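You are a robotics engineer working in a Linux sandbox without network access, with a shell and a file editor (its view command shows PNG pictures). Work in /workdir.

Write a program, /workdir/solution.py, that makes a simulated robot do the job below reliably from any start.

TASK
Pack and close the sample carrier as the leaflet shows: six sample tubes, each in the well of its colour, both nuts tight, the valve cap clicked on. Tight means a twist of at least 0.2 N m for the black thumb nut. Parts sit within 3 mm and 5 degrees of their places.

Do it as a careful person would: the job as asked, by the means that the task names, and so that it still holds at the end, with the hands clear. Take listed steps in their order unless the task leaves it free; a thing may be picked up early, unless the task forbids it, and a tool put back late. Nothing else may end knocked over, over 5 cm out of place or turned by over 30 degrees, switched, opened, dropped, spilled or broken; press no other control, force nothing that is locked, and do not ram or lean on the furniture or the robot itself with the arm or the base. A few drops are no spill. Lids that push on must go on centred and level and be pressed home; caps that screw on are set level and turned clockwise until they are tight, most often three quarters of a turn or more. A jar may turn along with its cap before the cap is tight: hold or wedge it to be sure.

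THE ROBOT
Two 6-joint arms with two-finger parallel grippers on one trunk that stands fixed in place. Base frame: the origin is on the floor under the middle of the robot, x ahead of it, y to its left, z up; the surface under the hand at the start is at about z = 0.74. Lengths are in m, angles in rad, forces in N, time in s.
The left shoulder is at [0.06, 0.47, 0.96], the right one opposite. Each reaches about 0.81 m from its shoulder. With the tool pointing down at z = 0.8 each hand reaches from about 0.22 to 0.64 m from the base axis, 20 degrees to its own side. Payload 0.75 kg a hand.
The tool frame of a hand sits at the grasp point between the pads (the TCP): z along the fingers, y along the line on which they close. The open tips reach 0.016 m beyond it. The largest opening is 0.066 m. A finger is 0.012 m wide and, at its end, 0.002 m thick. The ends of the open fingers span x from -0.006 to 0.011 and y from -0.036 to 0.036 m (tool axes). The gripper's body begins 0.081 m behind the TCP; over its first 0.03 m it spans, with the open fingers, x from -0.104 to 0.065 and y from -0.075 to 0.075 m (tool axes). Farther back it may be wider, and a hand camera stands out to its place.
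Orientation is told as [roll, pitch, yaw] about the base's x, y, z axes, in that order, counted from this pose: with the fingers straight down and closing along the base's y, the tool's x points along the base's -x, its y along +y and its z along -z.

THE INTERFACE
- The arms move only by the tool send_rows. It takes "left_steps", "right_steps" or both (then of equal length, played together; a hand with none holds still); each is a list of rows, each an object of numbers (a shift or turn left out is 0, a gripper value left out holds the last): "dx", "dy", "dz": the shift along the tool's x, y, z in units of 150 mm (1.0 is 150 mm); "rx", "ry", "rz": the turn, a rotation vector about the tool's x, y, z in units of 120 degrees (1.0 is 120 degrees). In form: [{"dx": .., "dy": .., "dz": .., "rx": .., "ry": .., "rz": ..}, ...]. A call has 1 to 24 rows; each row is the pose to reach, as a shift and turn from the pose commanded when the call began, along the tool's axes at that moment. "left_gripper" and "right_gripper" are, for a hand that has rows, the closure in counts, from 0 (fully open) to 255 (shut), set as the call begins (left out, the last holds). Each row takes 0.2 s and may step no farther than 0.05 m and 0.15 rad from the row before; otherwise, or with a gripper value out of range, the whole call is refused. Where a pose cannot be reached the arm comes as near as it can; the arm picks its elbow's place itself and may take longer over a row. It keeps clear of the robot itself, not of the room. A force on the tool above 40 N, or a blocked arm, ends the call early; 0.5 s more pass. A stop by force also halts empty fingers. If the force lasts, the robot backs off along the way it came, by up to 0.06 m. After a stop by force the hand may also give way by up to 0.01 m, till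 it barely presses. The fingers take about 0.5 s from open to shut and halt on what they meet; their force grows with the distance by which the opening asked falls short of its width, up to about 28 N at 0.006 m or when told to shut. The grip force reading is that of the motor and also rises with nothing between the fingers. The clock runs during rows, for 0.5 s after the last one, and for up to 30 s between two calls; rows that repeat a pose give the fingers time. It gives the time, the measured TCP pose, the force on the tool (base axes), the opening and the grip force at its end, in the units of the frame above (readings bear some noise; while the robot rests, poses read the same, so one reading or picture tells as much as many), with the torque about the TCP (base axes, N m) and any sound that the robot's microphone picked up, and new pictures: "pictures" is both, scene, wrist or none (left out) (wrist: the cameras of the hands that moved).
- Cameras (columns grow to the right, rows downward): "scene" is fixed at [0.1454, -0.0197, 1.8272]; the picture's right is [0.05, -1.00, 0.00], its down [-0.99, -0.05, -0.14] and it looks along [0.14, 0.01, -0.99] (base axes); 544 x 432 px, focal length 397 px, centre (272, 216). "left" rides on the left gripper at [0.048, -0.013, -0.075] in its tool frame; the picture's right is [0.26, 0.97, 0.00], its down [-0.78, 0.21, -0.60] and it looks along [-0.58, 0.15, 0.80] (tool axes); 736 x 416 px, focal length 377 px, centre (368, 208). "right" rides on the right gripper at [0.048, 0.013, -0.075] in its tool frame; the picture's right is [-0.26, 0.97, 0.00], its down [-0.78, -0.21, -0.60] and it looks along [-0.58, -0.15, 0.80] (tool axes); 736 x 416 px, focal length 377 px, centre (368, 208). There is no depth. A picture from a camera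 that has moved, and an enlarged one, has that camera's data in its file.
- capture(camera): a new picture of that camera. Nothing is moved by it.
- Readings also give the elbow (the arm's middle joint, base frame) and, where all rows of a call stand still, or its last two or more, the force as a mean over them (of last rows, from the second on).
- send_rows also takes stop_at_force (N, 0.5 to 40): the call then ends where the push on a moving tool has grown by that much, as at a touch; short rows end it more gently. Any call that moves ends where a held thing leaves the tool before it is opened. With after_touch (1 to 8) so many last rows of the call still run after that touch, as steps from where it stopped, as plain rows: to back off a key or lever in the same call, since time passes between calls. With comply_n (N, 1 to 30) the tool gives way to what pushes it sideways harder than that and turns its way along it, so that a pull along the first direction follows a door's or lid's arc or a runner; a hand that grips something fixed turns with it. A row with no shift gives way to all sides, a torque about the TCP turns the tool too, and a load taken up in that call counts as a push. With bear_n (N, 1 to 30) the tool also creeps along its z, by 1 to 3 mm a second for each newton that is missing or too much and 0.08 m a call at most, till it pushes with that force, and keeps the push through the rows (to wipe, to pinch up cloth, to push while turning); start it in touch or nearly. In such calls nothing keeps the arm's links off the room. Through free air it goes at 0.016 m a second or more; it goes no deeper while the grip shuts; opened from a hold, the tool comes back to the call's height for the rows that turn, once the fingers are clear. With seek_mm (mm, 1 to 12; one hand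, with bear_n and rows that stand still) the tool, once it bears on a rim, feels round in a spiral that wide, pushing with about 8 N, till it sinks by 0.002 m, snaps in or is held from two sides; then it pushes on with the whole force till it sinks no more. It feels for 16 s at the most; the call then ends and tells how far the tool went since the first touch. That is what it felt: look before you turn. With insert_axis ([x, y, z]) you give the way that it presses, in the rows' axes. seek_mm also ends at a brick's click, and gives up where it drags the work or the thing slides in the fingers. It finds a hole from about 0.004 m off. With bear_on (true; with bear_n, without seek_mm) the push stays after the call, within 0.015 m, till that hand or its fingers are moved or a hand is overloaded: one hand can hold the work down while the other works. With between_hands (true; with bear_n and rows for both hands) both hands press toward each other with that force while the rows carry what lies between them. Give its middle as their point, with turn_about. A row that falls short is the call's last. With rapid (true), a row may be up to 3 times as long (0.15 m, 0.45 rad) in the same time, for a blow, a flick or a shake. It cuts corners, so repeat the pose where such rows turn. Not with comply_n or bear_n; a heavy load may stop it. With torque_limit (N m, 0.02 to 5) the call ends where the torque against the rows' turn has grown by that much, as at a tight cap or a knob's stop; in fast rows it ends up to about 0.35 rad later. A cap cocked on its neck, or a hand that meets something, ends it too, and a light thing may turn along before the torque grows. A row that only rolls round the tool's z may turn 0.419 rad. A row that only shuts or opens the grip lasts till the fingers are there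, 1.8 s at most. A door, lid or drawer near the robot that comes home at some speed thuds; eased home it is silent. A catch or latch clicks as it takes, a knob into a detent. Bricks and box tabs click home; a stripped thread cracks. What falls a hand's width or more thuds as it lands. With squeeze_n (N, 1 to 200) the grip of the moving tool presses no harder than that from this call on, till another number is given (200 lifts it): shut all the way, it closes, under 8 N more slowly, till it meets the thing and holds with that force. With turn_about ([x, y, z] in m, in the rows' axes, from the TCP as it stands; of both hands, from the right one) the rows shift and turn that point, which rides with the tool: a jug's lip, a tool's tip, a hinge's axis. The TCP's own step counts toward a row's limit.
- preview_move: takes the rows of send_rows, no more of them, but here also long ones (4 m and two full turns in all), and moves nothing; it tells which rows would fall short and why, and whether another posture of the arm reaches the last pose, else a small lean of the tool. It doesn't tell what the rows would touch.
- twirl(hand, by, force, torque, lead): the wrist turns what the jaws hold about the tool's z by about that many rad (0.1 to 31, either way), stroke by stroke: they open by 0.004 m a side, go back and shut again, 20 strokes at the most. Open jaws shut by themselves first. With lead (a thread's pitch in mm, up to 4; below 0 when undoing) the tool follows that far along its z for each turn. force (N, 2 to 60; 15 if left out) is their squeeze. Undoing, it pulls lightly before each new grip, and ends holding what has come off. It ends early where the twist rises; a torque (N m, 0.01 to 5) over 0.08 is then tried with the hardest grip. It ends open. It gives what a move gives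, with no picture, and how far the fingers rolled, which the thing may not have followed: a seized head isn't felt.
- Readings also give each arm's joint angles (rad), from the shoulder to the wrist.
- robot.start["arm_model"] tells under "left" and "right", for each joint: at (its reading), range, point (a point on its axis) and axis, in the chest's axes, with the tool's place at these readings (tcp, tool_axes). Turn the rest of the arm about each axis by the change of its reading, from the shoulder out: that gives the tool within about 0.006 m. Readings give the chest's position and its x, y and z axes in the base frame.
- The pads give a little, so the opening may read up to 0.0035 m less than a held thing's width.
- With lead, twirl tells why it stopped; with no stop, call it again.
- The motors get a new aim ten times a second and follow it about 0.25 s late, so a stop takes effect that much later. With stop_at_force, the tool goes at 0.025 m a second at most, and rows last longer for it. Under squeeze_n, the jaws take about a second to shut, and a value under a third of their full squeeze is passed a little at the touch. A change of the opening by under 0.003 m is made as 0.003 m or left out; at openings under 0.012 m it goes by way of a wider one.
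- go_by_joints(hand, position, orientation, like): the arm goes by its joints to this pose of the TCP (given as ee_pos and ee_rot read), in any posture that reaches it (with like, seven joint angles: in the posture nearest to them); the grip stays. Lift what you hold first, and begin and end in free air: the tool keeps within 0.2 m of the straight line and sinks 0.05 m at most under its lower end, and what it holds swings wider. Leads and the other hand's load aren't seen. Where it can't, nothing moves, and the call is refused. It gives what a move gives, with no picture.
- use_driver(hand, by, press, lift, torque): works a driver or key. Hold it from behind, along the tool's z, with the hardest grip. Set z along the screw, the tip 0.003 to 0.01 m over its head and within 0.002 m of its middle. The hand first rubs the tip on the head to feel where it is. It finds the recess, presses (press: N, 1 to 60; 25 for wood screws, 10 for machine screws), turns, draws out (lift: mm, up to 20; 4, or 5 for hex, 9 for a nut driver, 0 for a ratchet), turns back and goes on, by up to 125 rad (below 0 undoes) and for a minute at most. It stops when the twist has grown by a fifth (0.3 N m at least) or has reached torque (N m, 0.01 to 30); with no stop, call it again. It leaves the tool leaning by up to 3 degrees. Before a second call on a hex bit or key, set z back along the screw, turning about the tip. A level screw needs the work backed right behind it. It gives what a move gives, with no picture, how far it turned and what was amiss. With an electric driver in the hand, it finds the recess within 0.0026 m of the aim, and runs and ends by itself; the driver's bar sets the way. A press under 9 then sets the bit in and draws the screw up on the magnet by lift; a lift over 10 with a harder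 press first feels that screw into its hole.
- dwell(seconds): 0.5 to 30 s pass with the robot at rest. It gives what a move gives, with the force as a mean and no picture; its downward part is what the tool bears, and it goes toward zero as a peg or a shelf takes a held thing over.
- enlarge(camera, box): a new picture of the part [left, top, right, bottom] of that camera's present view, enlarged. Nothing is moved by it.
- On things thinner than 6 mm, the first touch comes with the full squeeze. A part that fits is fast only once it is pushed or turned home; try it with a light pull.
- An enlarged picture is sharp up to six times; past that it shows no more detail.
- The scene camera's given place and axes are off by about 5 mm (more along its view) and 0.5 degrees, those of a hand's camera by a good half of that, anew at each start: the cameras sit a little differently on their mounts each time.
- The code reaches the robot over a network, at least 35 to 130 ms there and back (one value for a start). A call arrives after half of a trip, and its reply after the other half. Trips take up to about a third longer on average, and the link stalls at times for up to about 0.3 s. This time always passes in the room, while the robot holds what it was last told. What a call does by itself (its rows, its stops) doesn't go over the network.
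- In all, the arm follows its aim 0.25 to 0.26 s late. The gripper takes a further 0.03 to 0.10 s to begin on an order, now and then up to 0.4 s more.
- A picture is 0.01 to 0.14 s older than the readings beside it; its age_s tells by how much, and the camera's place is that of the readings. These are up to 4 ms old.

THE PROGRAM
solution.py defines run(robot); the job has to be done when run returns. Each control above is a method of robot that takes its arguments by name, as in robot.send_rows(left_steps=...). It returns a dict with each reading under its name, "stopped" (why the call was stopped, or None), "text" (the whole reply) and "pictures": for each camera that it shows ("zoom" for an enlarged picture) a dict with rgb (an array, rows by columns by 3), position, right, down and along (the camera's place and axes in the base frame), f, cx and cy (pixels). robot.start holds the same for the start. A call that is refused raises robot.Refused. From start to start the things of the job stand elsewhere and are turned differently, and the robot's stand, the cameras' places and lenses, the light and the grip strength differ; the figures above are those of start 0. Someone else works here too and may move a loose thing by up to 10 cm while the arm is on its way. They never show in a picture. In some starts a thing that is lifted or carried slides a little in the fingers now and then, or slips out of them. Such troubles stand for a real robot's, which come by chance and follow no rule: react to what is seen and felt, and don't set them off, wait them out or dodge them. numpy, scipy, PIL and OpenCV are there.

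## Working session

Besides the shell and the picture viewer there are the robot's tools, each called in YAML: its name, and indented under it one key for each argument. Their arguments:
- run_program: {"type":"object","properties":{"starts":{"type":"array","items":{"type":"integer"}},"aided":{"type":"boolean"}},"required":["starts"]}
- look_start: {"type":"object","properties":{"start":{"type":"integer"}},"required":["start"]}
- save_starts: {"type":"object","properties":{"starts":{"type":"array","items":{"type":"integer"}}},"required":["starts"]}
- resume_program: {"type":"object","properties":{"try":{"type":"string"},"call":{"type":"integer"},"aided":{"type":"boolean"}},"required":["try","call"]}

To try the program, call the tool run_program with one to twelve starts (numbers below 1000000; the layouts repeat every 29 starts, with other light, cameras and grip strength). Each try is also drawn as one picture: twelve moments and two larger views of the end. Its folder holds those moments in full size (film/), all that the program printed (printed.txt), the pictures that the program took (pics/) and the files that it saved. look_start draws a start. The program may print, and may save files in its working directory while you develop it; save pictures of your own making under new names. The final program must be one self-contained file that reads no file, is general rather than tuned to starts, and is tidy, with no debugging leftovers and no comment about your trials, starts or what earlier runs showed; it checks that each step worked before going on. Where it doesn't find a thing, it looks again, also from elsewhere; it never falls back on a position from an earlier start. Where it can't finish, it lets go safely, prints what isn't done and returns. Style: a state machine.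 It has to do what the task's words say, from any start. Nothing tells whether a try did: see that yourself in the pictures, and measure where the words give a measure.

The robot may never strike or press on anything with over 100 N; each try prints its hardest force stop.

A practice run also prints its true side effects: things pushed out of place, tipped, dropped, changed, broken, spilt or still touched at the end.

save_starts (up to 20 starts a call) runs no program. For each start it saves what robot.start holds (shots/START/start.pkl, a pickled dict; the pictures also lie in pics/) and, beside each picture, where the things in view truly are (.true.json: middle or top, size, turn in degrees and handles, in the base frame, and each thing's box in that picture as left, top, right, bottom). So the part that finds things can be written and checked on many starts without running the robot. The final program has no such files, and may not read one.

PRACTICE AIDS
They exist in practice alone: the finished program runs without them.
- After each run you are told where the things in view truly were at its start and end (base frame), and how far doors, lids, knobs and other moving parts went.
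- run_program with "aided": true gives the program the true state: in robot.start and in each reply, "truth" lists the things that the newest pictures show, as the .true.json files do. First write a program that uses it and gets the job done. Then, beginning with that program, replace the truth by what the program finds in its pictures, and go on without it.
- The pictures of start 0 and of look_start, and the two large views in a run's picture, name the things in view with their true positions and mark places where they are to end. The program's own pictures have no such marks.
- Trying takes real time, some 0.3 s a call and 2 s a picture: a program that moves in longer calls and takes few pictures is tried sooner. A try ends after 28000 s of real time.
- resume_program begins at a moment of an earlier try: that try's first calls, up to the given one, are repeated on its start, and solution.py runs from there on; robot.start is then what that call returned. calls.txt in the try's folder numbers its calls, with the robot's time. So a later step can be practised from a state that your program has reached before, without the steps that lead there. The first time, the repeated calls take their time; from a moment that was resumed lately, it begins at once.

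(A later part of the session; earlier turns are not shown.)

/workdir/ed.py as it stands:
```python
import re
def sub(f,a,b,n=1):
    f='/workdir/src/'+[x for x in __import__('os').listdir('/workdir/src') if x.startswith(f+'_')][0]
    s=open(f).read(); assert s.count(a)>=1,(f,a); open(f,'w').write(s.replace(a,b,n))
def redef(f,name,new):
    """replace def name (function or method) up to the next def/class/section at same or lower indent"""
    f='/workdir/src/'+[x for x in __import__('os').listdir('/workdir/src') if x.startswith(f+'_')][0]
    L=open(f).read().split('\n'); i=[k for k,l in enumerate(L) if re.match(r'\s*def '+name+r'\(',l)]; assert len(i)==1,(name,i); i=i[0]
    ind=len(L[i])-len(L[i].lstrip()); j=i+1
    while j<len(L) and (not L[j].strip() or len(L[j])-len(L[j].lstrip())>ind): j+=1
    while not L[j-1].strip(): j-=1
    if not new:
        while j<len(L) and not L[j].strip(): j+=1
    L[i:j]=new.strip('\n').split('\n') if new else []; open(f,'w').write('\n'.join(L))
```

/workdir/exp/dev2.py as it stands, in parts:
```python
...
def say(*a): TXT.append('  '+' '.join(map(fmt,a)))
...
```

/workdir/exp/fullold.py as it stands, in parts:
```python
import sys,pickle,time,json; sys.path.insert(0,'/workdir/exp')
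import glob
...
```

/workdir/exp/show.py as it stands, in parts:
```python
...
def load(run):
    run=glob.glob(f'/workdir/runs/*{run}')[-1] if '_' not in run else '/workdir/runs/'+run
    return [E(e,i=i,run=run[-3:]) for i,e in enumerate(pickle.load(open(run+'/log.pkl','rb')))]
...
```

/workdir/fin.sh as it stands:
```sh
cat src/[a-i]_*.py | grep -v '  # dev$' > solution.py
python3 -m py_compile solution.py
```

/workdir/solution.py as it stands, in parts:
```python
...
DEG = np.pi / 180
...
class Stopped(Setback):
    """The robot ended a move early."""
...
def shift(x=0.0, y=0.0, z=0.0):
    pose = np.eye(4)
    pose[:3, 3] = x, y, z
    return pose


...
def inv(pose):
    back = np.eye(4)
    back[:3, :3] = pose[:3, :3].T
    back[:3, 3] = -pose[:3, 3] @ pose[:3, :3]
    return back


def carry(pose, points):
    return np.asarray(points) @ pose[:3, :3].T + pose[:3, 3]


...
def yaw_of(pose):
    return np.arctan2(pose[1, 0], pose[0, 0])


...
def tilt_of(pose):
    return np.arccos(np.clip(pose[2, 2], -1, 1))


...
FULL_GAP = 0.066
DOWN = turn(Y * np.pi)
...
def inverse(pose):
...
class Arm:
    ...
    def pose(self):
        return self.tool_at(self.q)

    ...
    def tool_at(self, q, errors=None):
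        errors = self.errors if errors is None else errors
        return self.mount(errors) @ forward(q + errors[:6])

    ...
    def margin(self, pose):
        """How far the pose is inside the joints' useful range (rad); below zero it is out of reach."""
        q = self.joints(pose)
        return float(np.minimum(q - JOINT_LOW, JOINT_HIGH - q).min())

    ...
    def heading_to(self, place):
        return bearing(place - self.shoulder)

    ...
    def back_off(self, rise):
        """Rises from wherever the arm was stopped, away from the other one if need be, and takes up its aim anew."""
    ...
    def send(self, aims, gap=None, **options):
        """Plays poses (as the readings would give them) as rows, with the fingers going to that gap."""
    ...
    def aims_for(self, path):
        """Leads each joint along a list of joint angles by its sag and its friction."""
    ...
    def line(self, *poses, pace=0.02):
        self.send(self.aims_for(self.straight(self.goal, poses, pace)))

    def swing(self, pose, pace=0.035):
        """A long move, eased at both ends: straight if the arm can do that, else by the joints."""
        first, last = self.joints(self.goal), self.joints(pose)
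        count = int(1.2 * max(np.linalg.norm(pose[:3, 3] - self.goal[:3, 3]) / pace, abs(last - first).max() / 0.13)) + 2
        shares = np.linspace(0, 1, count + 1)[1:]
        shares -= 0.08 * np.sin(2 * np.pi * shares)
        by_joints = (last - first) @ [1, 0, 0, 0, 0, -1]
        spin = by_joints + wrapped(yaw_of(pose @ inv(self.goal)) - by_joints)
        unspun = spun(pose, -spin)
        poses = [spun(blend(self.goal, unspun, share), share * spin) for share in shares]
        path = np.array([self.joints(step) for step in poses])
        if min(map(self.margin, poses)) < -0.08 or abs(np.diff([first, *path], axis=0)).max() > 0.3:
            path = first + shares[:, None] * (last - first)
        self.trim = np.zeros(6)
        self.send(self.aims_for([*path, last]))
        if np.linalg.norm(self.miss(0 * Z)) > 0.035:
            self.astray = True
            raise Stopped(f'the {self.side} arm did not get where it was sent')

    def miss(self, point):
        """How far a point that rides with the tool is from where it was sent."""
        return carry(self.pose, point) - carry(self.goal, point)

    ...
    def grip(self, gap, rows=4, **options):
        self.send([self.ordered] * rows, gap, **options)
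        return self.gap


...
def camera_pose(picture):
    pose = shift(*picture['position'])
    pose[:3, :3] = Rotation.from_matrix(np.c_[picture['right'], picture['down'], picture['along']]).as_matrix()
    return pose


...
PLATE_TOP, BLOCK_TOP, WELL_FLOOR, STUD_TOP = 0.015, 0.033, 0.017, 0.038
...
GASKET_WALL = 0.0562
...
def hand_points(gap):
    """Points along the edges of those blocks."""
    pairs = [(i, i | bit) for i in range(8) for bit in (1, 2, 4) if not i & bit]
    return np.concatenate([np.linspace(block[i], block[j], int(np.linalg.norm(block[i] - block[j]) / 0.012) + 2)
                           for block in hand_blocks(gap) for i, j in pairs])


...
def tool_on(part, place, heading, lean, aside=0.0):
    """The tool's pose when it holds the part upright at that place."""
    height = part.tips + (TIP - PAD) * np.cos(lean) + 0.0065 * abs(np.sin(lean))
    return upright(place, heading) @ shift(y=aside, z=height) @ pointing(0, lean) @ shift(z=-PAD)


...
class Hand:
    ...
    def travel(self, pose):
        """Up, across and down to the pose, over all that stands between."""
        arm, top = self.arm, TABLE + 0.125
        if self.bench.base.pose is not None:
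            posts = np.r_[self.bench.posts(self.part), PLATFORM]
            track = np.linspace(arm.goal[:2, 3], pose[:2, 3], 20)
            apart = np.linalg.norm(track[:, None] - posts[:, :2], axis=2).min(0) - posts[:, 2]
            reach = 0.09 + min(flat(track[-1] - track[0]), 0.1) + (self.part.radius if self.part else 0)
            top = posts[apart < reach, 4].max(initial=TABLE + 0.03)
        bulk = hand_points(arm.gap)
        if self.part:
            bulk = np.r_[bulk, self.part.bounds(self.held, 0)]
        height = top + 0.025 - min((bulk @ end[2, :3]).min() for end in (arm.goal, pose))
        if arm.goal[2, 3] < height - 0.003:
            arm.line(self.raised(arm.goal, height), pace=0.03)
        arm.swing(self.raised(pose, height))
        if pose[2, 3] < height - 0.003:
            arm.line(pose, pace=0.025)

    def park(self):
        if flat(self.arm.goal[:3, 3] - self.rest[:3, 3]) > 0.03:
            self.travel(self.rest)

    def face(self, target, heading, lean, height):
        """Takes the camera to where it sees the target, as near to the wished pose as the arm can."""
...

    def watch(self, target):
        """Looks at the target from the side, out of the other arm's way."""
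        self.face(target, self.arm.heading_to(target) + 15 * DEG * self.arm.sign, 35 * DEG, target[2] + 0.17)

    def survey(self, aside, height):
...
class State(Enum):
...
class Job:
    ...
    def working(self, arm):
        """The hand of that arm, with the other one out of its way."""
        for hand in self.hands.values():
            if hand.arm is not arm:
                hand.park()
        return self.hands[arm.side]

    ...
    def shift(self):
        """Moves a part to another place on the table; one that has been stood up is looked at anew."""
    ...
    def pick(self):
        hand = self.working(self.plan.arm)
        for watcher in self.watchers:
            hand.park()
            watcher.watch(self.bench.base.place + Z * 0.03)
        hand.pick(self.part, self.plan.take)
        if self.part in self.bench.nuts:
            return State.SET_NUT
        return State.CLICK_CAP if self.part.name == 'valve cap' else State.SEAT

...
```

run_program:
  starts: [273]

```text
start 273: the program ran to its end; ended at 200 s after 125 calls; force stops 0; side effects: none; picture: runs/039_start273/film.png
truly, at the start (base frame, m): carrier base middle [0.509, 0.16, 0.759], turned 98.0 degrees; gasket ring middle [0.378, 0.443, 0.753], turned -91.0 degrees; desiccant cartridge middle [0.412, -0.004, 0.782], turned -97.0 degrees; keeper disc middle [0.38, -0.1, 0.75], turned -90.0 degrees; carrier bell middle [0.525, 0.437, 0.801], turned 92.0 degrees; red sample tube middle [0.293, 0.022, 0.771], turned 114.0 degrees; yellow sample tube middle [0.459, -0.139, 0.771], turned -173.0 degrees; green sample tube middle [0.625, 0.011, 0.771], turned -96.0 degrees; blue sample tube middle [0.672, -0.156, 0.771], turned -145.0 degrees; white sample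 tube middle [0.352, -0.197, 0.771], turned 44.0 degrees; orange sample tube middle [0.413, -0.227, 0.771], turned -7.0 degrees; black thumb nut middle [0.363, 0.112, 0.747], turned -141.0 degrees; black thumb nut middle [0.635, 0.235, 0.747], turned -12.0 degrees; valve cap middle [0.294, -0.055, 0.748], turned -123.0 degrees; purple sample tube middle [0.509, -0.181, 0.775], turned -61.0 degrees; sample holder middle [0.535, -0.115, 0.749], turned -90.0 degrees
truly, at the end (base frame, m): carrier base middle [0.509, 0.16, 0.759], turned 98.0 degrees; gasket ring middle [0.509, 0.16, 0.758], turned -116.0 degrees; desiccant cartridge middle [0.412, -0.004, 0.782], turned -97.0 degrees; keeper disc middle [0.38, -0.1, 0.75], turned -90.0 degrees; carrier bell middle [0.525, 0.437, 0.801], turned 92.0 degrees; red sample tube middle [0.293, 0.022, 0.771], turned 114.0 degrees; yellow sample tube middle [0.459, -0.139, 0.771], turned -173.0 degrees; green sample tube middle [0.625, 0.011, 0.771], turned -96.0 degrees; blue sample tube middle [0.672, -0.156, 0.771], turned -145.0 degrees; white sample tube middle [0.352, -0.197, 0.771], turned 44.0 degrees; orange sample tube middle [0.413, -0.227, 0.771], turned -7.0 degrees; black thumb nut middle [0.363, 0.112, 0.747], turned -141.0 degrees; black thumb nut middle [0.635, 0.235, 0.747], turned -12.0 degrees; valve cap middle [0.294, -0.055, 0.748], turned -123.0 degrees; gasket rest middle [0.375, 0.443, 0.745], turned -88.0 degrees
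t=200 Not done: the red tube is not packed, the yellow tube is not packed, the green tube is not packed, the blue tube is not packed, the white tube is not packed, the orange tube is not packed, the desiccant is not packed, the keeper is not packed, the bell is not packed, the first nut is not packed, the second nut is not packed, the valve cap is not packed, the nuts are not tight
```

```bash
cd /workdir; cp final_038.py solution.py; grep -E "plan|SEND" runs/039_start273/trace.txt | cut -c1-130 | head -14; cat > exp/g2.py <<'EOF'


def bulk(arm,pose,gap): return carry(pose,hand_points(gap))
def dist(a,b): return np.linalg.norm(a[:,None]-b,axis=2).min()
class Test(Job):
    def survey(self):
        b=self.bench; g=b['gasket']; L,R=self.left,self.right; a=L.arm
        L.park(); R.watch(b.base.place+Z*.03); a.grip(.007)
        say('watcher',R.arm.goal[:3,3]*1000,yaw_of(R.arm.goal@DOWN)/DEG,tilt_of(R.arm.goal@DOWN)/DEG)
        other=bulk(R.arm,R.arm.goal,FULL_GAP); h0=a.heading_to(b.base.place)
        for dh in (0,25):
          for lean in (0,10,20,30):
            put=tool_on(g,b.base.place+Z*(BLOCK_TOP+.03),h0+dh*DEG,lean*DEG,-GASKET_WALL)
            if a.margin(put)<0 or a.margin(shift(z=.07)@put)<-.05: continue
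            ds=[dist(bulk(a,shift(z=z)@put,.007),other)*1000 for z in (.07,.05,.025,0)]
            try:
                a.swing(shift(z=.07)@put)
                step=(-Z*.07)@a.pose[:3,:3]/.15
                t=a.link.robot.preview_move(left_steps=[dict(zip(('dx','dy','dz'),(step*s).tolist())) for s in(.25,.5,.75,1)])['text']
                a.line(put,pace=.025); m=np.linalg.norm(a.miss(0*Z))
                say('T',dh,lean,np.array(ds),'miss %.0f'%(m*1000),t[:260].replace('\n',' | '))
                if m>.015: say('  TEXT',a.link.reply['text'][:300].replace('\n',' | ')); raise Stopped('short')
                a.line(shift(z=.07)@put)
            except Stopped as e:
                say('T',dh,lean,np.array(ds),e); a.back_off(.03)
        return State.DONE
Job=Test
EOF
cat src/[a-i]_*.py exp/dev2.py exp/g2.py > solution.py; python3 -m py_compile solution.py
```

```text
  plan (True, 'left', 0, np.float64(0.9))
  SEND 104 left miss 2 [356.7 389.3 769.2] lean 0 [-15.5  18.3 130.7  -0.6  27.1  -3.6]
  SEND 105 left miss 2 [356.7 389.3 769.2] lean 0 [-15.5  18.4 130.7  -0.3  27.2  -3.9]
  SEND 106 left miss 2 [356.7 389.3 799.2] lean 0 [-15.5  13.  130.   -0.7  33.4  -3.5]
  SEND 107 left miss 2 [356.7 389.3 904.1] lean 0 [-15.5  -1.3 123.   -0.7  54.5  -3.6]
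  SEND 108 left miss 1 [461.4 118.  904.1] lean 0 [-41.4  39.8  59.5  -0.2  76.9   0.4]
  SEND 109 left miss 2 [461.4 118.  802.9] lean 0 [-41.3  46.8  67.2  -0.2  62.3   1. ]
  SEND 112 left miss 2 [464.5 115.3 793.5] lean 1 [-41.1  48.3  66.1  -0.8  62.    0.9]
  SEND 113 left miss 2 [464.5 115.3 793.5] lean 1 [-41.   48.3  65.5  -0.8  61.9   0.9]
  SEND 114 left miss 1 [464.5 115.3 793.5] lean 1 [-41.   47.9  66.4  -1.   61.4   0.8]
  SEND 115 left miss 2 [464.5 115.3 787. ] lean 1 [-41.   48.4  66.5  -1.   60.9   0.8]
  SEND 116 left miss 3 [464.5 115.3 787. ] lean 1 [-41.2  48.4  66.6  -1.2  60.9   0.8]
  SEND 117 left miss 3 [464.5 115.3 817. ] lean 1 [-41.2  45.9  65.6  -1.2  64.2   0.8]
  SEND 118 right miss 2 [ 230. -470. 1010.] lean 0 [  0.2 -36.  131.3  -1.2  82.8  -0.8]
```

run_program:
  starts: [273,269]

```text
start 273: the program ran to its end; ended at 170 s after 97 calls; force stops 0; side effects: none; picture: runs/040_start273/film.png
truly, at the start (base frame, m): carrier base middle [0.509, 0.16, 0.759], turned 98.0 degrees; gasket ring middle [0.378, 0.443, 0.753], turned -91.0 degrees; desiccant cartridge middle [0.412, -0.004, 0.782], turned -97.0 degrees; keeper disc middle [0.38, -0.1, 0.75], turned -90.0 degrees; carrier bell middle [0.525, 0.437, 0.801], turned 92.0 degrees; red sample tube middle [0.293, 0.022, 0.771], turned 114.0 degrees; yellow sample tube middle [0.459, -0.139, 0.771], turned -173.0 degrees; green sample tube middle [0.625, 0.011, 0.771], turned -96.0 degrees; blue sample tube middle [0.672, -0.156, 0.771], turned -145.0 degrees; white sample tube middle [0.352, -0.197, 0.771], turned 44.0 degrees; orange sample tube middle [0.413, -0.227, 0.771], turned -7.0 degrees; black thumb nut middle [0.363, 0.112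, 0.747], turned -141.0 degrees; black thumb nut middle [0.635, 0.235, 0.747], turned -12.0 degrees; valve cap middle [0.294, -0.055, 0.748], turned -123.0 degrees; purple sample tube middle [0.509, -0.181, 0.775], turned -61.0 degrees; sample holder middle [0.535, -0.115, 0.749], turned -90.0 degrees
truly, at the end (base frame, m): carrier base middle [0.509, 0.16, 0.759], turned 98.0 degrees; gasket ring middle [0.378, 0.443, 0.753], turned -91.0 degrees; desiccant cartridge middle [0.412, -0.004, 0.782], turned -97.0 degrees; keeper disc middle [0.38, -0.1, 0.75], turned -90.0 degrees; carrier bell middle [0.525, 0.437, 0.801], turned 92.0 degrees; red sample tube middle [0.293, 0.022, 0.771], turned 114.0 degrees; yellow sample tube middle [0.459, -0.139, 0.771], turned -173.0 degrees; green sample tube middle [0.625, 0.011, 0.771], turned -96.0 degrees; blue sample tube middle [0.672, -0.156, 0.771], turned -145.0 degrees; white sample tube middle [0.352, -0.197, 0.771], turned 44.0 degrees; orange sample tube middle [0.413, -0.227, 0.771], turned -7.0 degrees; black thumb nut middle [0.363, 0.112, 0.747], turned -141.0 degrees; black thumb nut middle [0.635, 0.235, 0.747], turned -12.0 degrees; valve cap middle [0.294, -0.055, 0.748], turned -123.0 degrees; gasket rest middle [0.378, 0.443, 0.745], turned -91.0 degrees
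t=170 Not done: the gasket is not packed, the red tube is not packed, the yellow tube is not packed, the green tube is not packed, the blue tube is not packed, the white tube is not packed, the orange tube is not packed, the desiccant is not packed, the keeper is not packed, the bell is not packed, the first nut is not packed, the second nut is not packed, the valve cap is not packed, the nuts are not tight

start 269: the program ran to its end; ended at 184 s after 101 calls; force stops 0; side effects: none; picture: runs/040_start269/film.png
truly, at the start (base frame, m): carrier base middle [0.446, 0.071, 0.759], turned -88.0 degrees; gasket ring middle [0.313, 0.284, 0.753], turned -74.0 degrees; desiccant cartridge middle [0.38, -0.249, 0.782], turned 60.0 degrees; keeper disc middle [0.284, -0.182, 0.75], turned 29.0 degrees; carrier bell middle [0.494, 0.366, 0.801], turned -104.0 degrees; red sample tube middle [0.667, -0.228, 0.771], turned 50.0 degrees; yellow sample tube middle [0.653, -0.143, 0.771], turned -39.0 degrees; green sample tube middle [0.557, 0.194, 0.771], turned -172.0 degrees; blue sample tube middle [0.559, -0.335, 0.771], turned -61.0 degrees; white sample tube middle [0.585, 0.053, 0.771], turned -156.0 degrees; orange sample tube middle [0.553, -0.142, 0.771], turned 123.0 degrees; black thumb nut middle [0.331, 0.076, 0.747], turned -97.0 degrees; black thumb nut middle [0.312, 0.176, 0.747], turned -107.0 degrees; valve cap middle [0.286, 0.035, 0.748], turned -48.0 degrees; purple sample tube middle [0.459, -0.231, 0.775], turned -61.0 degrees; sample holder middle [0.485, -0.165, 0.749], turned -90.0 degrees
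truly, at the end (base frame, m): carrier base middle [0.446, 0.071, 0.759], turned -88.0 degrees; gasket ring middle [0.313, 0.284, 0.753], turned -74.0 degrees; desiccant cartridge middle [0.38, -0.249, 0.782], turned 60.0 degrees; keeper disc middle [0.284, -0.182, 0.75], turned 29.0 degrees; carrier bell middle [0.494, 0.366, 0.801], turned -104.0 degrees; red sample tube middle [0.667, -0.228, 0.771], turned 50.0 degrees; yellow sample tube middle [0.653, -0.143, 0.771], turned -39.0 degrees; green sample tube middle [0.557, 0.194, 0.771], turned -172.0 degrees; blue sample tube middle [0.559, -0.335, 0.771], turned -61.0 degrees; white sample tube middle [0.585, 0.053, 0.771], turned -156.0 degrees; orange sample tube middle [0.553, -0.142, 0.771], turned 123.0 degrees; black thumb nut middle [0.331, 0.076, 0.747], turned -97.0 degrees; black thumb nut middle [0.312, 0.176, 0.747], turned -107.0 degrees; valve cap middle [0.286, 0.035, 0.748], turned -48.0 degrees; gasket rest middle [0.313, 0.284, 0.745], turned -74.0 degrees; purple sample tube middle [0.459, -0.231, 0.775], turned -61.0 degrees
t=184 Not done: the gasket is not packed, the red tube is not packed, the yellow tube is not packed, the green tube is not packed, the blue tube is not packed, the white tube is not packed, the orange tube is not packed, the desiccant is not packed, the keeper is not packed, the bell is not packed, the first nut is not packed, the second nut is not packed, the valve cap is not packed, the nuts are not tight
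```

```bash
cd /workdir; cp final_038.py solution.py; for d in $(ls -d runs/040_*); do echo $d; grep -E "watcher|  T |TEXT|Setback" $d/trace.txt | cut -c1-330; done
```

```text
runs/040_start269
  watcher [265.3 -18.9 940. ] 39.68 35.00
  T 0 0 [49.1 42.9 41.5 42.9] miss 1 every row is in reach
  T 0 10 [48.6 42.4 43.1 43.2] miss 1 every row is in reach
  T 0 20 [48.5 42.4 42.7 42.7] miss 0 every row is in reach
  T 0 30 [45.  38.8 40.3 44. ] miss 1 every row is in reach
  T 25 0 [60.6 58.2 62.5 64.2] miss 1 every row is in reach
  T 25 10 [32.6 31.8 45.4 48.7] miss 2 every row is in reach
  T 25 20 [14.4 27.9 30.1 40.5] miss 1 every row is in reach
  T 25 30 [16.1 21.5 24.  37.7] miss 2 every row is in reach
runs/040_start273
  watcher [325.7  68.5 940. ] 40.26 35.00
  T 0 0 [51.4 47.4 42.6 42.2] miss 2 every row is in reach
  T 0 10 [42.8 40.2 36.9 40.5] miss 2 every row is in reach
  T 0 20 [36.2 36.6 36.9 41.6] miss 2 every row is in reach
  T 0 30 [36.6 36.5 36.5 41. ] miss 1 every row is in reach
  T 25 0 [73.1 71.  74.6 76.5] miss 3 every row is in reach
  T 25 10 [36.1 35.4 48.1 67.4] miss 1 every row is in reach
  T 25 20 [ 8.7 25.2 45.8 56.1] miss 3 every row is in reach
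  T 25 30 [11.3 25.8 37.2 36.4] miss 2 every row is in reach
```

```bash
cd /workdir; cat > /tmp/e4.py <<'EOF'
import sys; sys.path.insert(0,'/workdir/exp'); sys.path.insert(0,'/workdir')
from ed import *
sub('b', """        self.send(self.aims_for([*path, last]))
        if np.linalg.norm(self.miss(0 * Z)) > 0.035:
""", """        self.send(self.aims_for([*path, last]))
        self.confirm()

    def confirm(self):
        \"\"\"The robot keeps clear of itself without telling of a stop, so a move through free air is checked.\"\"\"
        if np.linalg.norm(self.miss(0 * Z)) > 0.035:
""")
sub('g', """            arm.line(pose, pace=0.025)
""", """            arm.line(pose, pace=0.025)
            arm.confirm()
""")
sub('g', """    def watch(self, target):
        \"\"\"Looks at the target from the side, out of the other arm's way.\"\"\"
        self.face(target, self.arm.heading_to(target) + 15 * DEG * self.arm.sign, 35 * DEG, target[2] + 0.17)
""", """    def watch(self, target, above):
        \"\"\"Looks at the target from the side and from that far above it, out of the other arm's way.\"\"\"
        self.face(target, self.arm.heading_to(target) + 15 * DEG * self.arm.sign, 35 * DEG, target[2] + above)
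""")
sub('i', """        hand = self.working(self.plan.arm)
        for watcher in self.watchers:
            hand.park()
            watcher.watch(self.bench.base.place + Z * 0.03)
""", """        \"\"\"A part that is taken up anew may be held askew; the hand then leans and needs more room from its watcher.\"\"\"
        hand = self.working(self.plan.arm)
        for watcher in self.watchers:
            hand.park()
            watcher.watch(self.bench.base.place + Z * 0.03, 0.21 if self.part.handled else 0.17)
""")
EOF
python3 /tmp/e4.py; python3 - <<'EOF'
import glob,json
d='runs/038_start273'
en=[l.split() for l in open(d+'/calls.txt') if 'enlarge' in l]
pics=sorted(glob.glob(d+'/pics/*_zoom.json'),key=lambda f:int(f.split('/')[-1].split('_')[0]))
cams=[json.load(open(p)) for c,p in zip(en,pics) if int(c[0]) in (153,222)]
open('exp/g3.py','w').write('''

CAMS=%r
def bulk(pose,gap): return carry(pose,hand_points(gap))
def dist(a,b): return np.linalg.norm(a[:,None]-b,axis=2).min()
class Test(Job):
    def survey(self):
        b=self.bench; L,R=self.left,self.right; a=L.arm
        for above in (.17,.21):
            L.park(); R.watch(b.base.place+Z*.03,above); a.grip(.007)
            say('watcher',R.arm.goal[:3,3]*1000,yaw_of(R.arm.goal@DOWN)/DEG,tilt_of(R.arm.goal@DOWN)/DEG)
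            other=bulk(R.arm.goal,FULL_GAP)
            for cam in CAMS:
                top=a.tool_at(inverse(shift(*-a.shoulder)@camera_pose(cam)@inv(a.told_lens)))
                ds=[dist(bulk(shift(z=-z)@top,.007),other)*1000 for z in (0,.025,.05,.08)]
                try:
                    a.swing(shift(z=-.06)@top); a.line(shift(z=.012)@top,pace=.03); say('  T up',a.miss(0*Z)*1000,top[:3,3]*1000)
                    step=(-Z*.09)@a.pose[:3,:3]/.15
                    t=a.link.robot.preview_move(left_steps=[dict(zip(('dx','dy','dz'),(step*s).tolist())) for s in(.25,.5,.75,1)])['text']
                    a.line(shift(z=-.08)@top,pace=.025)
                    say('T',np.array(ds),a.miss(0*Z)*1000,t[:300].replace('\\n',' | '))
                    if np.linalg.norm(a.miss(0*Z))>.015: say('  TEXT',a.link.reply['text'][:300].replace('\\n',' | '))
                    a.confirm()
                except Stopped as e:
                    say('T',np.array(ds),e); a.back_off(.03)
        return State.DONE
Job=Test
'''%cams)
EOF
sed -n 145,152p runs/038_start273/calls.txt | tr '\n' ';'; cat src/[a-i]_*.py exp/dev2.py exp/g3.py > solution.py; python3 -m py_compile solution.py
```

```text
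145 236.6 s send_rows;146 238.5 s send_rows;147 241.1 s send_rows;148 242.7 s send_rows;149 244.0 s send_rows;150 245.6 s send_rows;151 246.3 s send_rows;152 246.4 s enlarge;
```

run_program:
  starts: [273]

```text
start 273: the program ran to its end; ended at 163 s after 89 calls; force stops 0; side effects: none; picture: runs/041_start273/film.png
truly, at the start (base frame, m): carrier base middle [0.509, 0.16, 0.759], turned 98.0 degrees; gasket ring middle [0.378, 0.443, 0.753], turned -91.0 degrees; desiccant cartridge middle [0.412, -0.004, 0.782], turned -97.0 degrees; keeper disc middle [0.38, -0.1, 0.75], turned -90.0 degrees; carrier bell middle [0.525, 0.437, 0.801], turned 92.0 degrees; red sample tube middle [0.293, 0.022, 0.771], turned 114.0 degrees; yellow sample tube middle [0.459, -0.139, 0.771], turned -173.0 degrees; green sample tube middle [0.625, 0.011, 0.771], turned -96.0 degrees; blue sample tube middle [0.672, -0.156, 0.771], turned -145.0 degrees; white sample tube middle [0.352, -0.197, 0.771], turned 44.0 degrees; orange sample tube middle [0.413, -0.227, 0.771], turned -7.0 degrees; black thumb nut middle [0.363, 0.112, 0.747], turned -141.0 degrees; black thumb nut middle [0.635, 0.235, 0.747], turned -12.0 degrees; valve cap middle [0.294, -0.055, 0.748], turned -123.0 degrees; purple sample tube middle [0.509, -0.181, 0.775], turned -61.0 degrees; sample holder middle [0.535, -0.115, 0.749], turned -90.0 degrees
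truly, at the end (base frame, m): carrier base middle [0.509, 0.16, 0.759], turned 98.0 degrees; gasket ring middle [0.378, 0.443, 0.753], turned -91.0 degrees; desiccant cartridge middle [0.412, -0.004, 0.782], turned -97.0 degrees; keeper disc middle [0.38, -0.1, 0.75], turned -90.0 degrees; carrier bell middle [0.525, 0.437, 0.801], turned 92.0 degrees; red sample tube middle [0.293, 0.022, 0.771], turned 114.0 degrees; yellow sample tube middle [0.459, -0.139, 0.771], turned -173.0 degrees; green sample tube middle [0.625, 0.011, 0.771], turned -96.0 degrees; blue sample tube middle [0.672, -0.156, 0.771], turned -145.0 degrees; white sample tube middle [0.352, -0.197, 0.771], turned 44.0 degrees; orange sample tube middle [0.413, -0.227, 0.771], turned -7.0 degrees; black thumb nut middle [0.363, 0.112, 0.747], turned -141.0 degrees; black thumb nut middle [0.635, 0.235, 0.747], turned -12.0 degrees; valve cap middle [0.294, -0.055, 0.748], turned -123.0 degrees; gasket rest middle [0.378, 0.443, 0.745], turned -91.0 degrees
t=163 Not done: the gasket is not packed, the red tube is not packed, the yellow tube is not packed, the green tube is not packed, the blue tube is not packed, the white tube is not packed, the orange tube is not packed, the desiccant is not packed, the keeper is not packed, the bell is not packed, the first nut is not packed, the second nut is not packed, the valve cap is not packed, the nuts are not tight
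```

```bash
cd /workdir; cp final_038.py solution.py; for d in $(ls -d runs/041_*); do echo $d; grep -E "watcher|  T |TEXT|Setback" $d/trace.txt | cut -c1-400; done
```

```text
runs/041_start273
  watcher [325.2  68.  940. ] 40.25 35.00
    T up [ -1.2  -3.  -45.1] [458.  115.5 890.1]
  T [ 1.2 17.7 24.1 39.6] [ -1.   -5.3 -36. ] every row is in reach
    TEXT time_s: 121.9 | left_ee_pos: [0.4623, 0.099, 0.7746] | left_ee_rot: [0.23, -0.286, -0.787] | left_wrist_force: [-4.6, 3.6, 15.0] | left_ft_torque: [0.34, 0.29, 0.0] | left_finger_gap: 0.0067 | left_gripper_force: 0.1 | left_joint angles: [0.833, 0.757, 0.0, 1.44, -0.38, 0.707, 0.34] | left_elbow: [0.228, 0.285, 1.1
  T [ 1.2 17.7 24.1 39.6] the left arm did not get where it was sent
    T up [1.4 1.8 1.1] [456.3 116.6 888.3]
  T [ 2.9 17.8 23.  46.3] [ 2.4  1.2 -0.6] every row is in reach
  watcher [276.8  41.3 980. ] 40.25 35.00
    T up [-2.7 -1.6  0. ] [458.  115.5 890.1]
  T [67.9 77.5 89.  79.9] [-1.9 -1.5 -1.2] every row is in reach
    T up [0.6 1.7 0.9] [456.3 116.6 888.3]
  T [66.4 75.7 89.4 83.7] [1.1 1.5 0.4] every row is in reach
```

```bash
cd /workdir && sh fin.sh && python3 exp/lint.py solution.py; diff final_038.py solution.py; wc solution.py
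```

```text
unused globals {'run'}
unused methods set()
unknown attrs {'SPAN', 'values', 'CORNER'}
long lines 0
339a340,343
>         self.confirm()
> 
>     def confirm(self):
>         """The robot keeps clear of itself without telling of a stop, so a move through free air is checked."""
1418a1423
>             arm.confirm()
1438,1440c1443,1445
<     def watch(self, target):
<         """Looks at the target from the side, out of the other arm's way."""
<         self.face(target, self.arm.heading_to(target) + 15 * DEG * self.arm.sign, 35 * DEG, target[2] + 0.17)
---
>     def watch(self, target, above):
>         """Looks at the target from the side and from that far above it, out of the other arm's way."""
>         self.face(target, self.arm.heading_to(target) + 15 * DEG * self.arm.sign, 35 * DEG, target[2] + above)
2269a2275
>         """A part that is taken up anew may be held askew; the hand then leans and needs more room from its watcher."""
2273c2279
<             watcher.watch(self.bench.base.place + Z * 0.03)
---
>             watcher.watch(self.bench.base.place + Z * 0.03, 0.21 if self.part.handled else 0.17)
  2416  14013 114245 solution.py
```

```bash
cd /workdir && sed -n 315,352p solution.py; echo ......; sed -n 1395,1450p solution.py; echo ......; sed -n 2215,2416p solution.py
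```

```text
        for pose in poses:
            step = untwist(inv(last) @ pose)
            count = int(max(np.linalg.norm(step[:3]) / pace, np.linalg.norm(step[3:]) / 0.12)) + 1
            path += [self.joints(blend(last, pose, (i + 1) / count)) for i in range(count)]
            last = pose
        return path + path[-1:]

    def line(self, *poses, pace=0.02):
        self.send(self.aims_for(self.straight(self.goal, poses, pace)))

    def swing(self, pose, pace=0.035):
        """A long move, eased at both ends: straight if the arm can do that, else by the joints."""
        first, last = self.joints(self.goal), self.joints(pose)
        count = int(1.2 * max(np.linalg.norm(pose[:3, 3] - self.goal[:3, 3]) / pace, abs(last - first).max() / 0.13)) + 2
        shares = np.linspace(0, 1, count + 1)[1:]
        shares -= 0.08 * np.sin(2 * np.pi * shares)
        by_joints = (last - first) @ [1, 0, 0, 0, 0, -1]
        spin = by_joints + wrapped(yaw_of(pose @ inv(self.goal)) - by_joints)
        unspun = spun(pose, -spin)
        poses = [spun(blend(self.goal, unspun, share), share * spin) for share in shares]
        path = np.array([self.joints(step) for step in poses])
        if min(map(self.margin, poses)) < -0.08 or abs(np.diff([first, *path], axis=0)).max() > 0.3:
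            path = first + shares[:, None] * (last - first)
        self.trim = np.zeros(6)
        self.send(self.aims_for([*path, last]))
        self.confirm()

    def confirm(self):
        """The robot keeps clear of itself without telling of a stop, so a move through free air is checked."""
        if np.linalg.norm(self.miss(0 * Z)) > 0.035:
            self.astray = True
            raise Stopped(f'the {self.side} arm did not get where it was sent')

    def miss(self, point):
        """How far a point that rides with the tool is from where it was sent."""
        return carry(self.pose, point) - carry(self.goal, point)

    def settle(self, pose, points, tolerance, rise=0.008):
......
    def raised(self, pose, height):
        """The pose lifted to that height, and drawn toward the shoulder if it is out of reach there."""
        pose = shift(z=max(height - pose[2, 3], 0)) @ pose
        inward = -5 * MM * spokes(self.arm.heading_to(pose[:3, 3]))
        for _ in range(16):
            if self.arm.joints(pose)[2] > JOINT_LOW[2] - 0.05:
                break
            pose = shift(*inward) @ pose
        return pose

    def travel(self, pose):
        """Up, across and down to the pose, over all that stands between."""
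        arm, top = self.arm, TABLE + 0.125
        if self.bench.base.pose is not None:
            posts = np.r_[self.bench.posts(self.part), PLATFORM]
            track = np.linspace(arm.goal[:2, 3], pose[:2, 3], 20)
            apart = np.linalg.norm(track[:, None] - posts[:, :2], axis=2).min(0) - posts[:, 2]
            reach = 0.09 + min(flat(track[-1] - track[0]), 0.1) + (self.part.radius if self.part else 0)
            top = posts[apart < reach, 4].max(initial=TABLE + 0.03)
        bulk = hand_points(arm.gap)
        if self.part:
            bulk = np.r_[bulk, self.part.bounds(self.held, 0)]
        height = top + 0.025 - min((bulk @ end[2, :3]).min() for end in (arm.goal, pose))
        if arm.goal[2, 3] < height - 0.003:
            arm.line(self.raised(arm.goal, height), pace=0.03)
        arm.swing(self.raised(pose, height))
        if pose[2, 3] < height - 0.003:
            arm.line(pose, pace=0.025)
            arm.confirm()

    def park(self):
        if flat(self.arm.goal[:3, 3] - self.rest[:3, 3]) > 0.03:
            self.travel(self.rest)

    def face(self, target, heading, lean, height):
        """Takes the camera to where it sees the target, as near to the wished pose as the arm can."""
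        arm = self.arm
        tries = [(abs(turned) + 2 * abs(leant) + 4 * lifted,
                  gaze(arm, target, heading + turned, lean + leant, height + lifted))
                 for turned in np.arange(-6, 6) * 30 * DEG for leant in np.arange(-2, 4) * 10 * DEG for lifted in (0, 0.04)]
        foot = np.array([[target[0] - 0.01, target[1], TABLE + 0.02]])
        tries = [(cost + 4 * crosses(foot, (pose @ arm.lens())[:3, 3], PLATFORM)[0], pose) for cost, pose in tries
                 if arm.margin(pose) > 0.03 and pose[0, 3] < max(target[0], 0.4) + 0.02]
        if not tries:
            raise Setback(f'the {arm.side} hand cannot look there')
        arm.grip(FULL_GAP, rows=1)
        self.travel(min(tries, key=by_score)[1])

    def watch(self, target, above):
        """Looks at the target from the side and from that far above it, out of the other arm's way."""
        self.face(target, self.arm.heading_to(target) + 15 * DEG * self.arm.sign, 35 * DEG, target[2] + above)

    def survey(self, aside, height):
        """Views along the hand's half of the table, shifted aside."""
        self.arm.grip(FULL_GAP, rows=1)
        views = []
......
                later = cost_in_its_turn(bench, arms, part)
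                plan = later > 2 and plan_setting_aside(bench, arms, part)
                if plan and plan.cost < max(3, min(later, 6)):
                    return plan
        return None

    def assign_nuts(self):
        """The nut and the stud nearer to the left arm come first."""
        bench, shoulder = self.bench, self.left.arm.shoulder
        poses = sorted((nut.pose for nut in bench.nuts), key=lambda pose: 9 if pose is None else flat(pose[:3, 3] - shoulder))
        studs = sorted(STUDS, key=lambda stud: flat(carry(bench.base.pose, stud) - shoulder))
        for nut, pose, stud in zip(bench.nuts, poses, studs):
            nut.pose, nut.station = pose, stud

    def plan_strokes(self, nut):
        home = nut.home(self.bench.base.pose)
        self.strokes[nut] = cheapest(plan_strokes(self.bench, arm, nut, home) for arm in self.arms.values())
        return self.strokes[nut]

    def plan_for(self, part):
        """The plan to pack the part, or first to stand it up or hand it over by way of the table; None if there is none."""
        bench, arms = self.bench, list(self.arms.values())
        here = part.pose
        if lies(here):
            return plan_setting_aside(bench, arms, part)
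        part.proud = 0.0
        goal, packers = part.release(bench.base.pose), arms if part in bench.nuts else arms[:1]
        best = cheapest(plan_move(bench, arm, part, goal) for arm in packers)
        if best:
            best.packs = True
        for spot in free_spots(bench, part):
            if best and best.cost < (2.5 if best.packs else 5):
                break
            there = upright(spot, yaw_of(here))
            over = cheapest(plan_move(bench, arm, part, there) for arm in arms)
            part.pose = there
            onward = over and cheapest(plan_move(bench, arm, part, goal) for arm in packers)
            part.pose = here
            if onward:
                over.cost = max(over.cost, onward.cost) + 0.7
                best = cheapest([best, over])
        return best

    # ------------------------------------------------------------ moving parts

    def shift(self):
        """Moves a part to another place on the table; one that has been stood up is looked at anew."""
        if self.tried(self.part) > 8:
            raise GiveUp(f'the {self.part.name} cannot be brought within reach')
        hand, stood_up = self.working(self.plan.arm), lies(self.part.pose) and not lies(self.plan.goal)
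        hand.pick(self.part, self.plan.take)
        hand.put_down(self.plan.put, self.plan.goal)
        return State.RECOVER if stood_up else State.CHOOSE

    @property
    def watchers(self):
        """The big parts hide their places from the hand that holds them."""
        return [self.right] if self.part.name in ('gasket', 'bell') else []

    def pick(self):
        """A part that is taken up anew may be held askew; the hand then leans and needs more room from its watcher."""
        hand = self.working(self.plan.arm)
        for watcher in self.watchers:
            hand.park()
            watcher.watch(self.bench.base.place + Z * 0.03, 0.21 if self.part.handled else 0.17)
        hand.pick(self.part, self.plan.take)
        if self.part in self.bench.nuts:
            return State.SET_NUT
        return State.CLICK_CAP if self.part.name == 'valve cap' else State.SEAT

    def seat(self):
        self.left.seat(self.plan.put, self.watchers)
        self.left.let_go(self.part.home(self.bench.base.pose))
        return State.PRESS_GASKET if self.part.name == 'gasket' else State.CHECK

    def press_gasket(self):
        """Pushes the gasket down if it hangs on the block's edge; one that lies on top is taken up anew."""
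        hand, base, gasket = self.working(self.left.arm), self.bench.base, self.part
        for presses_left in range(8, -1, -1):
            pose = hand.see_gasket()
            if pose is None:
                raise Setback('the gasket is not at its place')
            gasket.pose, gasket.packed = base.pose @ pose, pose[2, 3] + GASKET_WALL * tilt_of(pose) < PLATE_TOP + 0.005
            if gasket.packed or flat(pose[:3, 3]) > 0.0035 and presses_left < 8 or not presses_left:
                break
            tool, gap = plan_gasket_press(self.bench, hand.arm, bearing(-gasket.pose[:3, 2]))
            if tool is None:
                break
            hand.press(tool, gap)
        if gasket.packed:
            gasket.pose = gasket.home(base.pose)
        elif self.tried(gasket) > 4:
            raise GiveUp('the gasket does not go onto its seat')
        return State.CHOOSE

    def check(self):
        """Looks whether the part sits at its place; one that is stuck above it is taken up anew."""
        part, hand, base = self.part, self.left, self.bench.base.pose
        pose = None
        if part.pose is not None:
            pose = (*self.watchers, hand)[0].see_packed(part)
        if not part.is_home(pose, base):
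            middle = carry(part.home(base), Z * part.height / 2)
            self.working(hand.arm).face(middle, hand.arm.heading_to(middle), 10 * DEG, middle[2] + 0.13)
            pose = hand.see_packed(part)
        part.packed = part.is_home(pose, base)
        part.pose = part.home(base) if part.packed else pose
        if pose is None:
            raise Setback(f'the {part.name} is not at its place')
        if not part.packed and self.tried(part) > 8:
            raise GiveUp(f'the {part.name} does not stay at its place')
        return State.CHOOSE

    # ------------------------------------------------------------ closing the carrier

    def set_nut(self):
        hand = self.hands[self.plan.arm.side]
        hand.set_on_stud(self.plan.put)
        hand.let_go(shift(*hand.carried[:2, 3], self.part.home(self.bench.base.pose)[2, 3]))
        self.part.packed = True
        return State.CHOOSE

    def screw(self, nut, torque, most):
        strokes = self.strokes.get(nut) or self.plan_strokes(nut)
        if not strokes:
            raise GiveUp(f'no hand can turn the {nut.name}')
        turned, reached = self.working(strokes.arm).screw(nut, strokes, torque, most)
        self.tally[nut, 'withstood'] += reached
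        return turned, reached

    def run_down(self):
        """The first nut stays a turn short of tight, so that the bell is drawn down level."""
        nut = self.bench.nuts[0]
        if self.screw(nut, TIGHT, 2 * np.pi * (nut.proud - 0.0012) / PITCH)[1]:
            nut.proud -= 0.001
        return State.CHOOSE

    def tow(self):
        """Drags the carrier nearer by its first nut, once the way is clear."""
        bench, arms = self.bench, self.arms.values()
        tow = plan_tow(bench, self.left.arm, arms, bench.nuts[0])
        if not tow or self.tried('tows') > 6:
            raise GiveUp('the second stud is out of reach')
        if tow.in_the_way:
            self.part = tow.in_the_way[0]
            self.plan = plan_setting_aside(bench, arms, self.part, tow.swept)
            if not self.plan:
                raise GiveUp(f'the {self.part.name} is in the way')
            return State.SHIFT
        self.strokes.clear()
        self.working(tow.arm).tow(bench.nuts[0], tow.path)
        self.left.park()
        return State.SURVEY

    def tighten(self):
        """Turns both nuts down and then harder by turns, until neither gives to the torque that is asked.

        Weak fingers creep round a tight nut, which then has to withstand that torque several times over.
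        """
        nuts = self.bench.nuts[::-1]
        for bout in range(5):
            turns = [self.screw(nut, TIGHT, 2 * np.pi * (nut.proud / PITCH + 2)) for nut in nuts]
            if bout and all(reached and turned < 20 * DEG for turned, reached in turns):
                break
            for nut in nuts:
                self.screw(nut, 1.3 * TIGHT, 90 * DEG)
        else:
            if min(self.tally[nut, 'withstood'] for nut in nuts) < 3:
                raise Setback('the nuts do not come tight')
        self.tight = True
        self.follow_nuts()
        return State.CHOOSE

    def follow_nuts(self):
        """The carrier shifts a little under the strokes; its nuts tell where it is now."""
        first, second = self.bench.nuts
        yaw = bearing(first.place - second.place) - bearing(first.station)
        self.bench.set_base(upright((first.place + second.place) / 2, yaw))

    def click_cap(self):
        hand, cap = self.left, self.part
        clicks = hand.arm.link.clicks
        hand.click_on(self.plan.put)
        hand.let_go(shift(*hand.carried[:2, 3], cap.home(self.bench.base.pose)[2, 3]))
        tool = pressing(self.bench, hand.arm, cap, [upright(cap.place + Z * cap.height, heading) for heading in HEADINGS], 0)
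        for load in (1.5, 2.5, 3.0):
            if hand.arm.link.clicks == clicks and tool is not None:
                hand.press(tool, 0, load)
        if hand.arm.link.clicks == clicks:
            raise GiveUp('the valve cap does not click')
        return State.CHECK

    def recover(self):
        if not self.calibrated:
            return State.FIND_BASE
        for hand in self.hands.values():
            self.empty(hand)
        return State.SURVEY


def run(robot):
    Job(robot).run()
```

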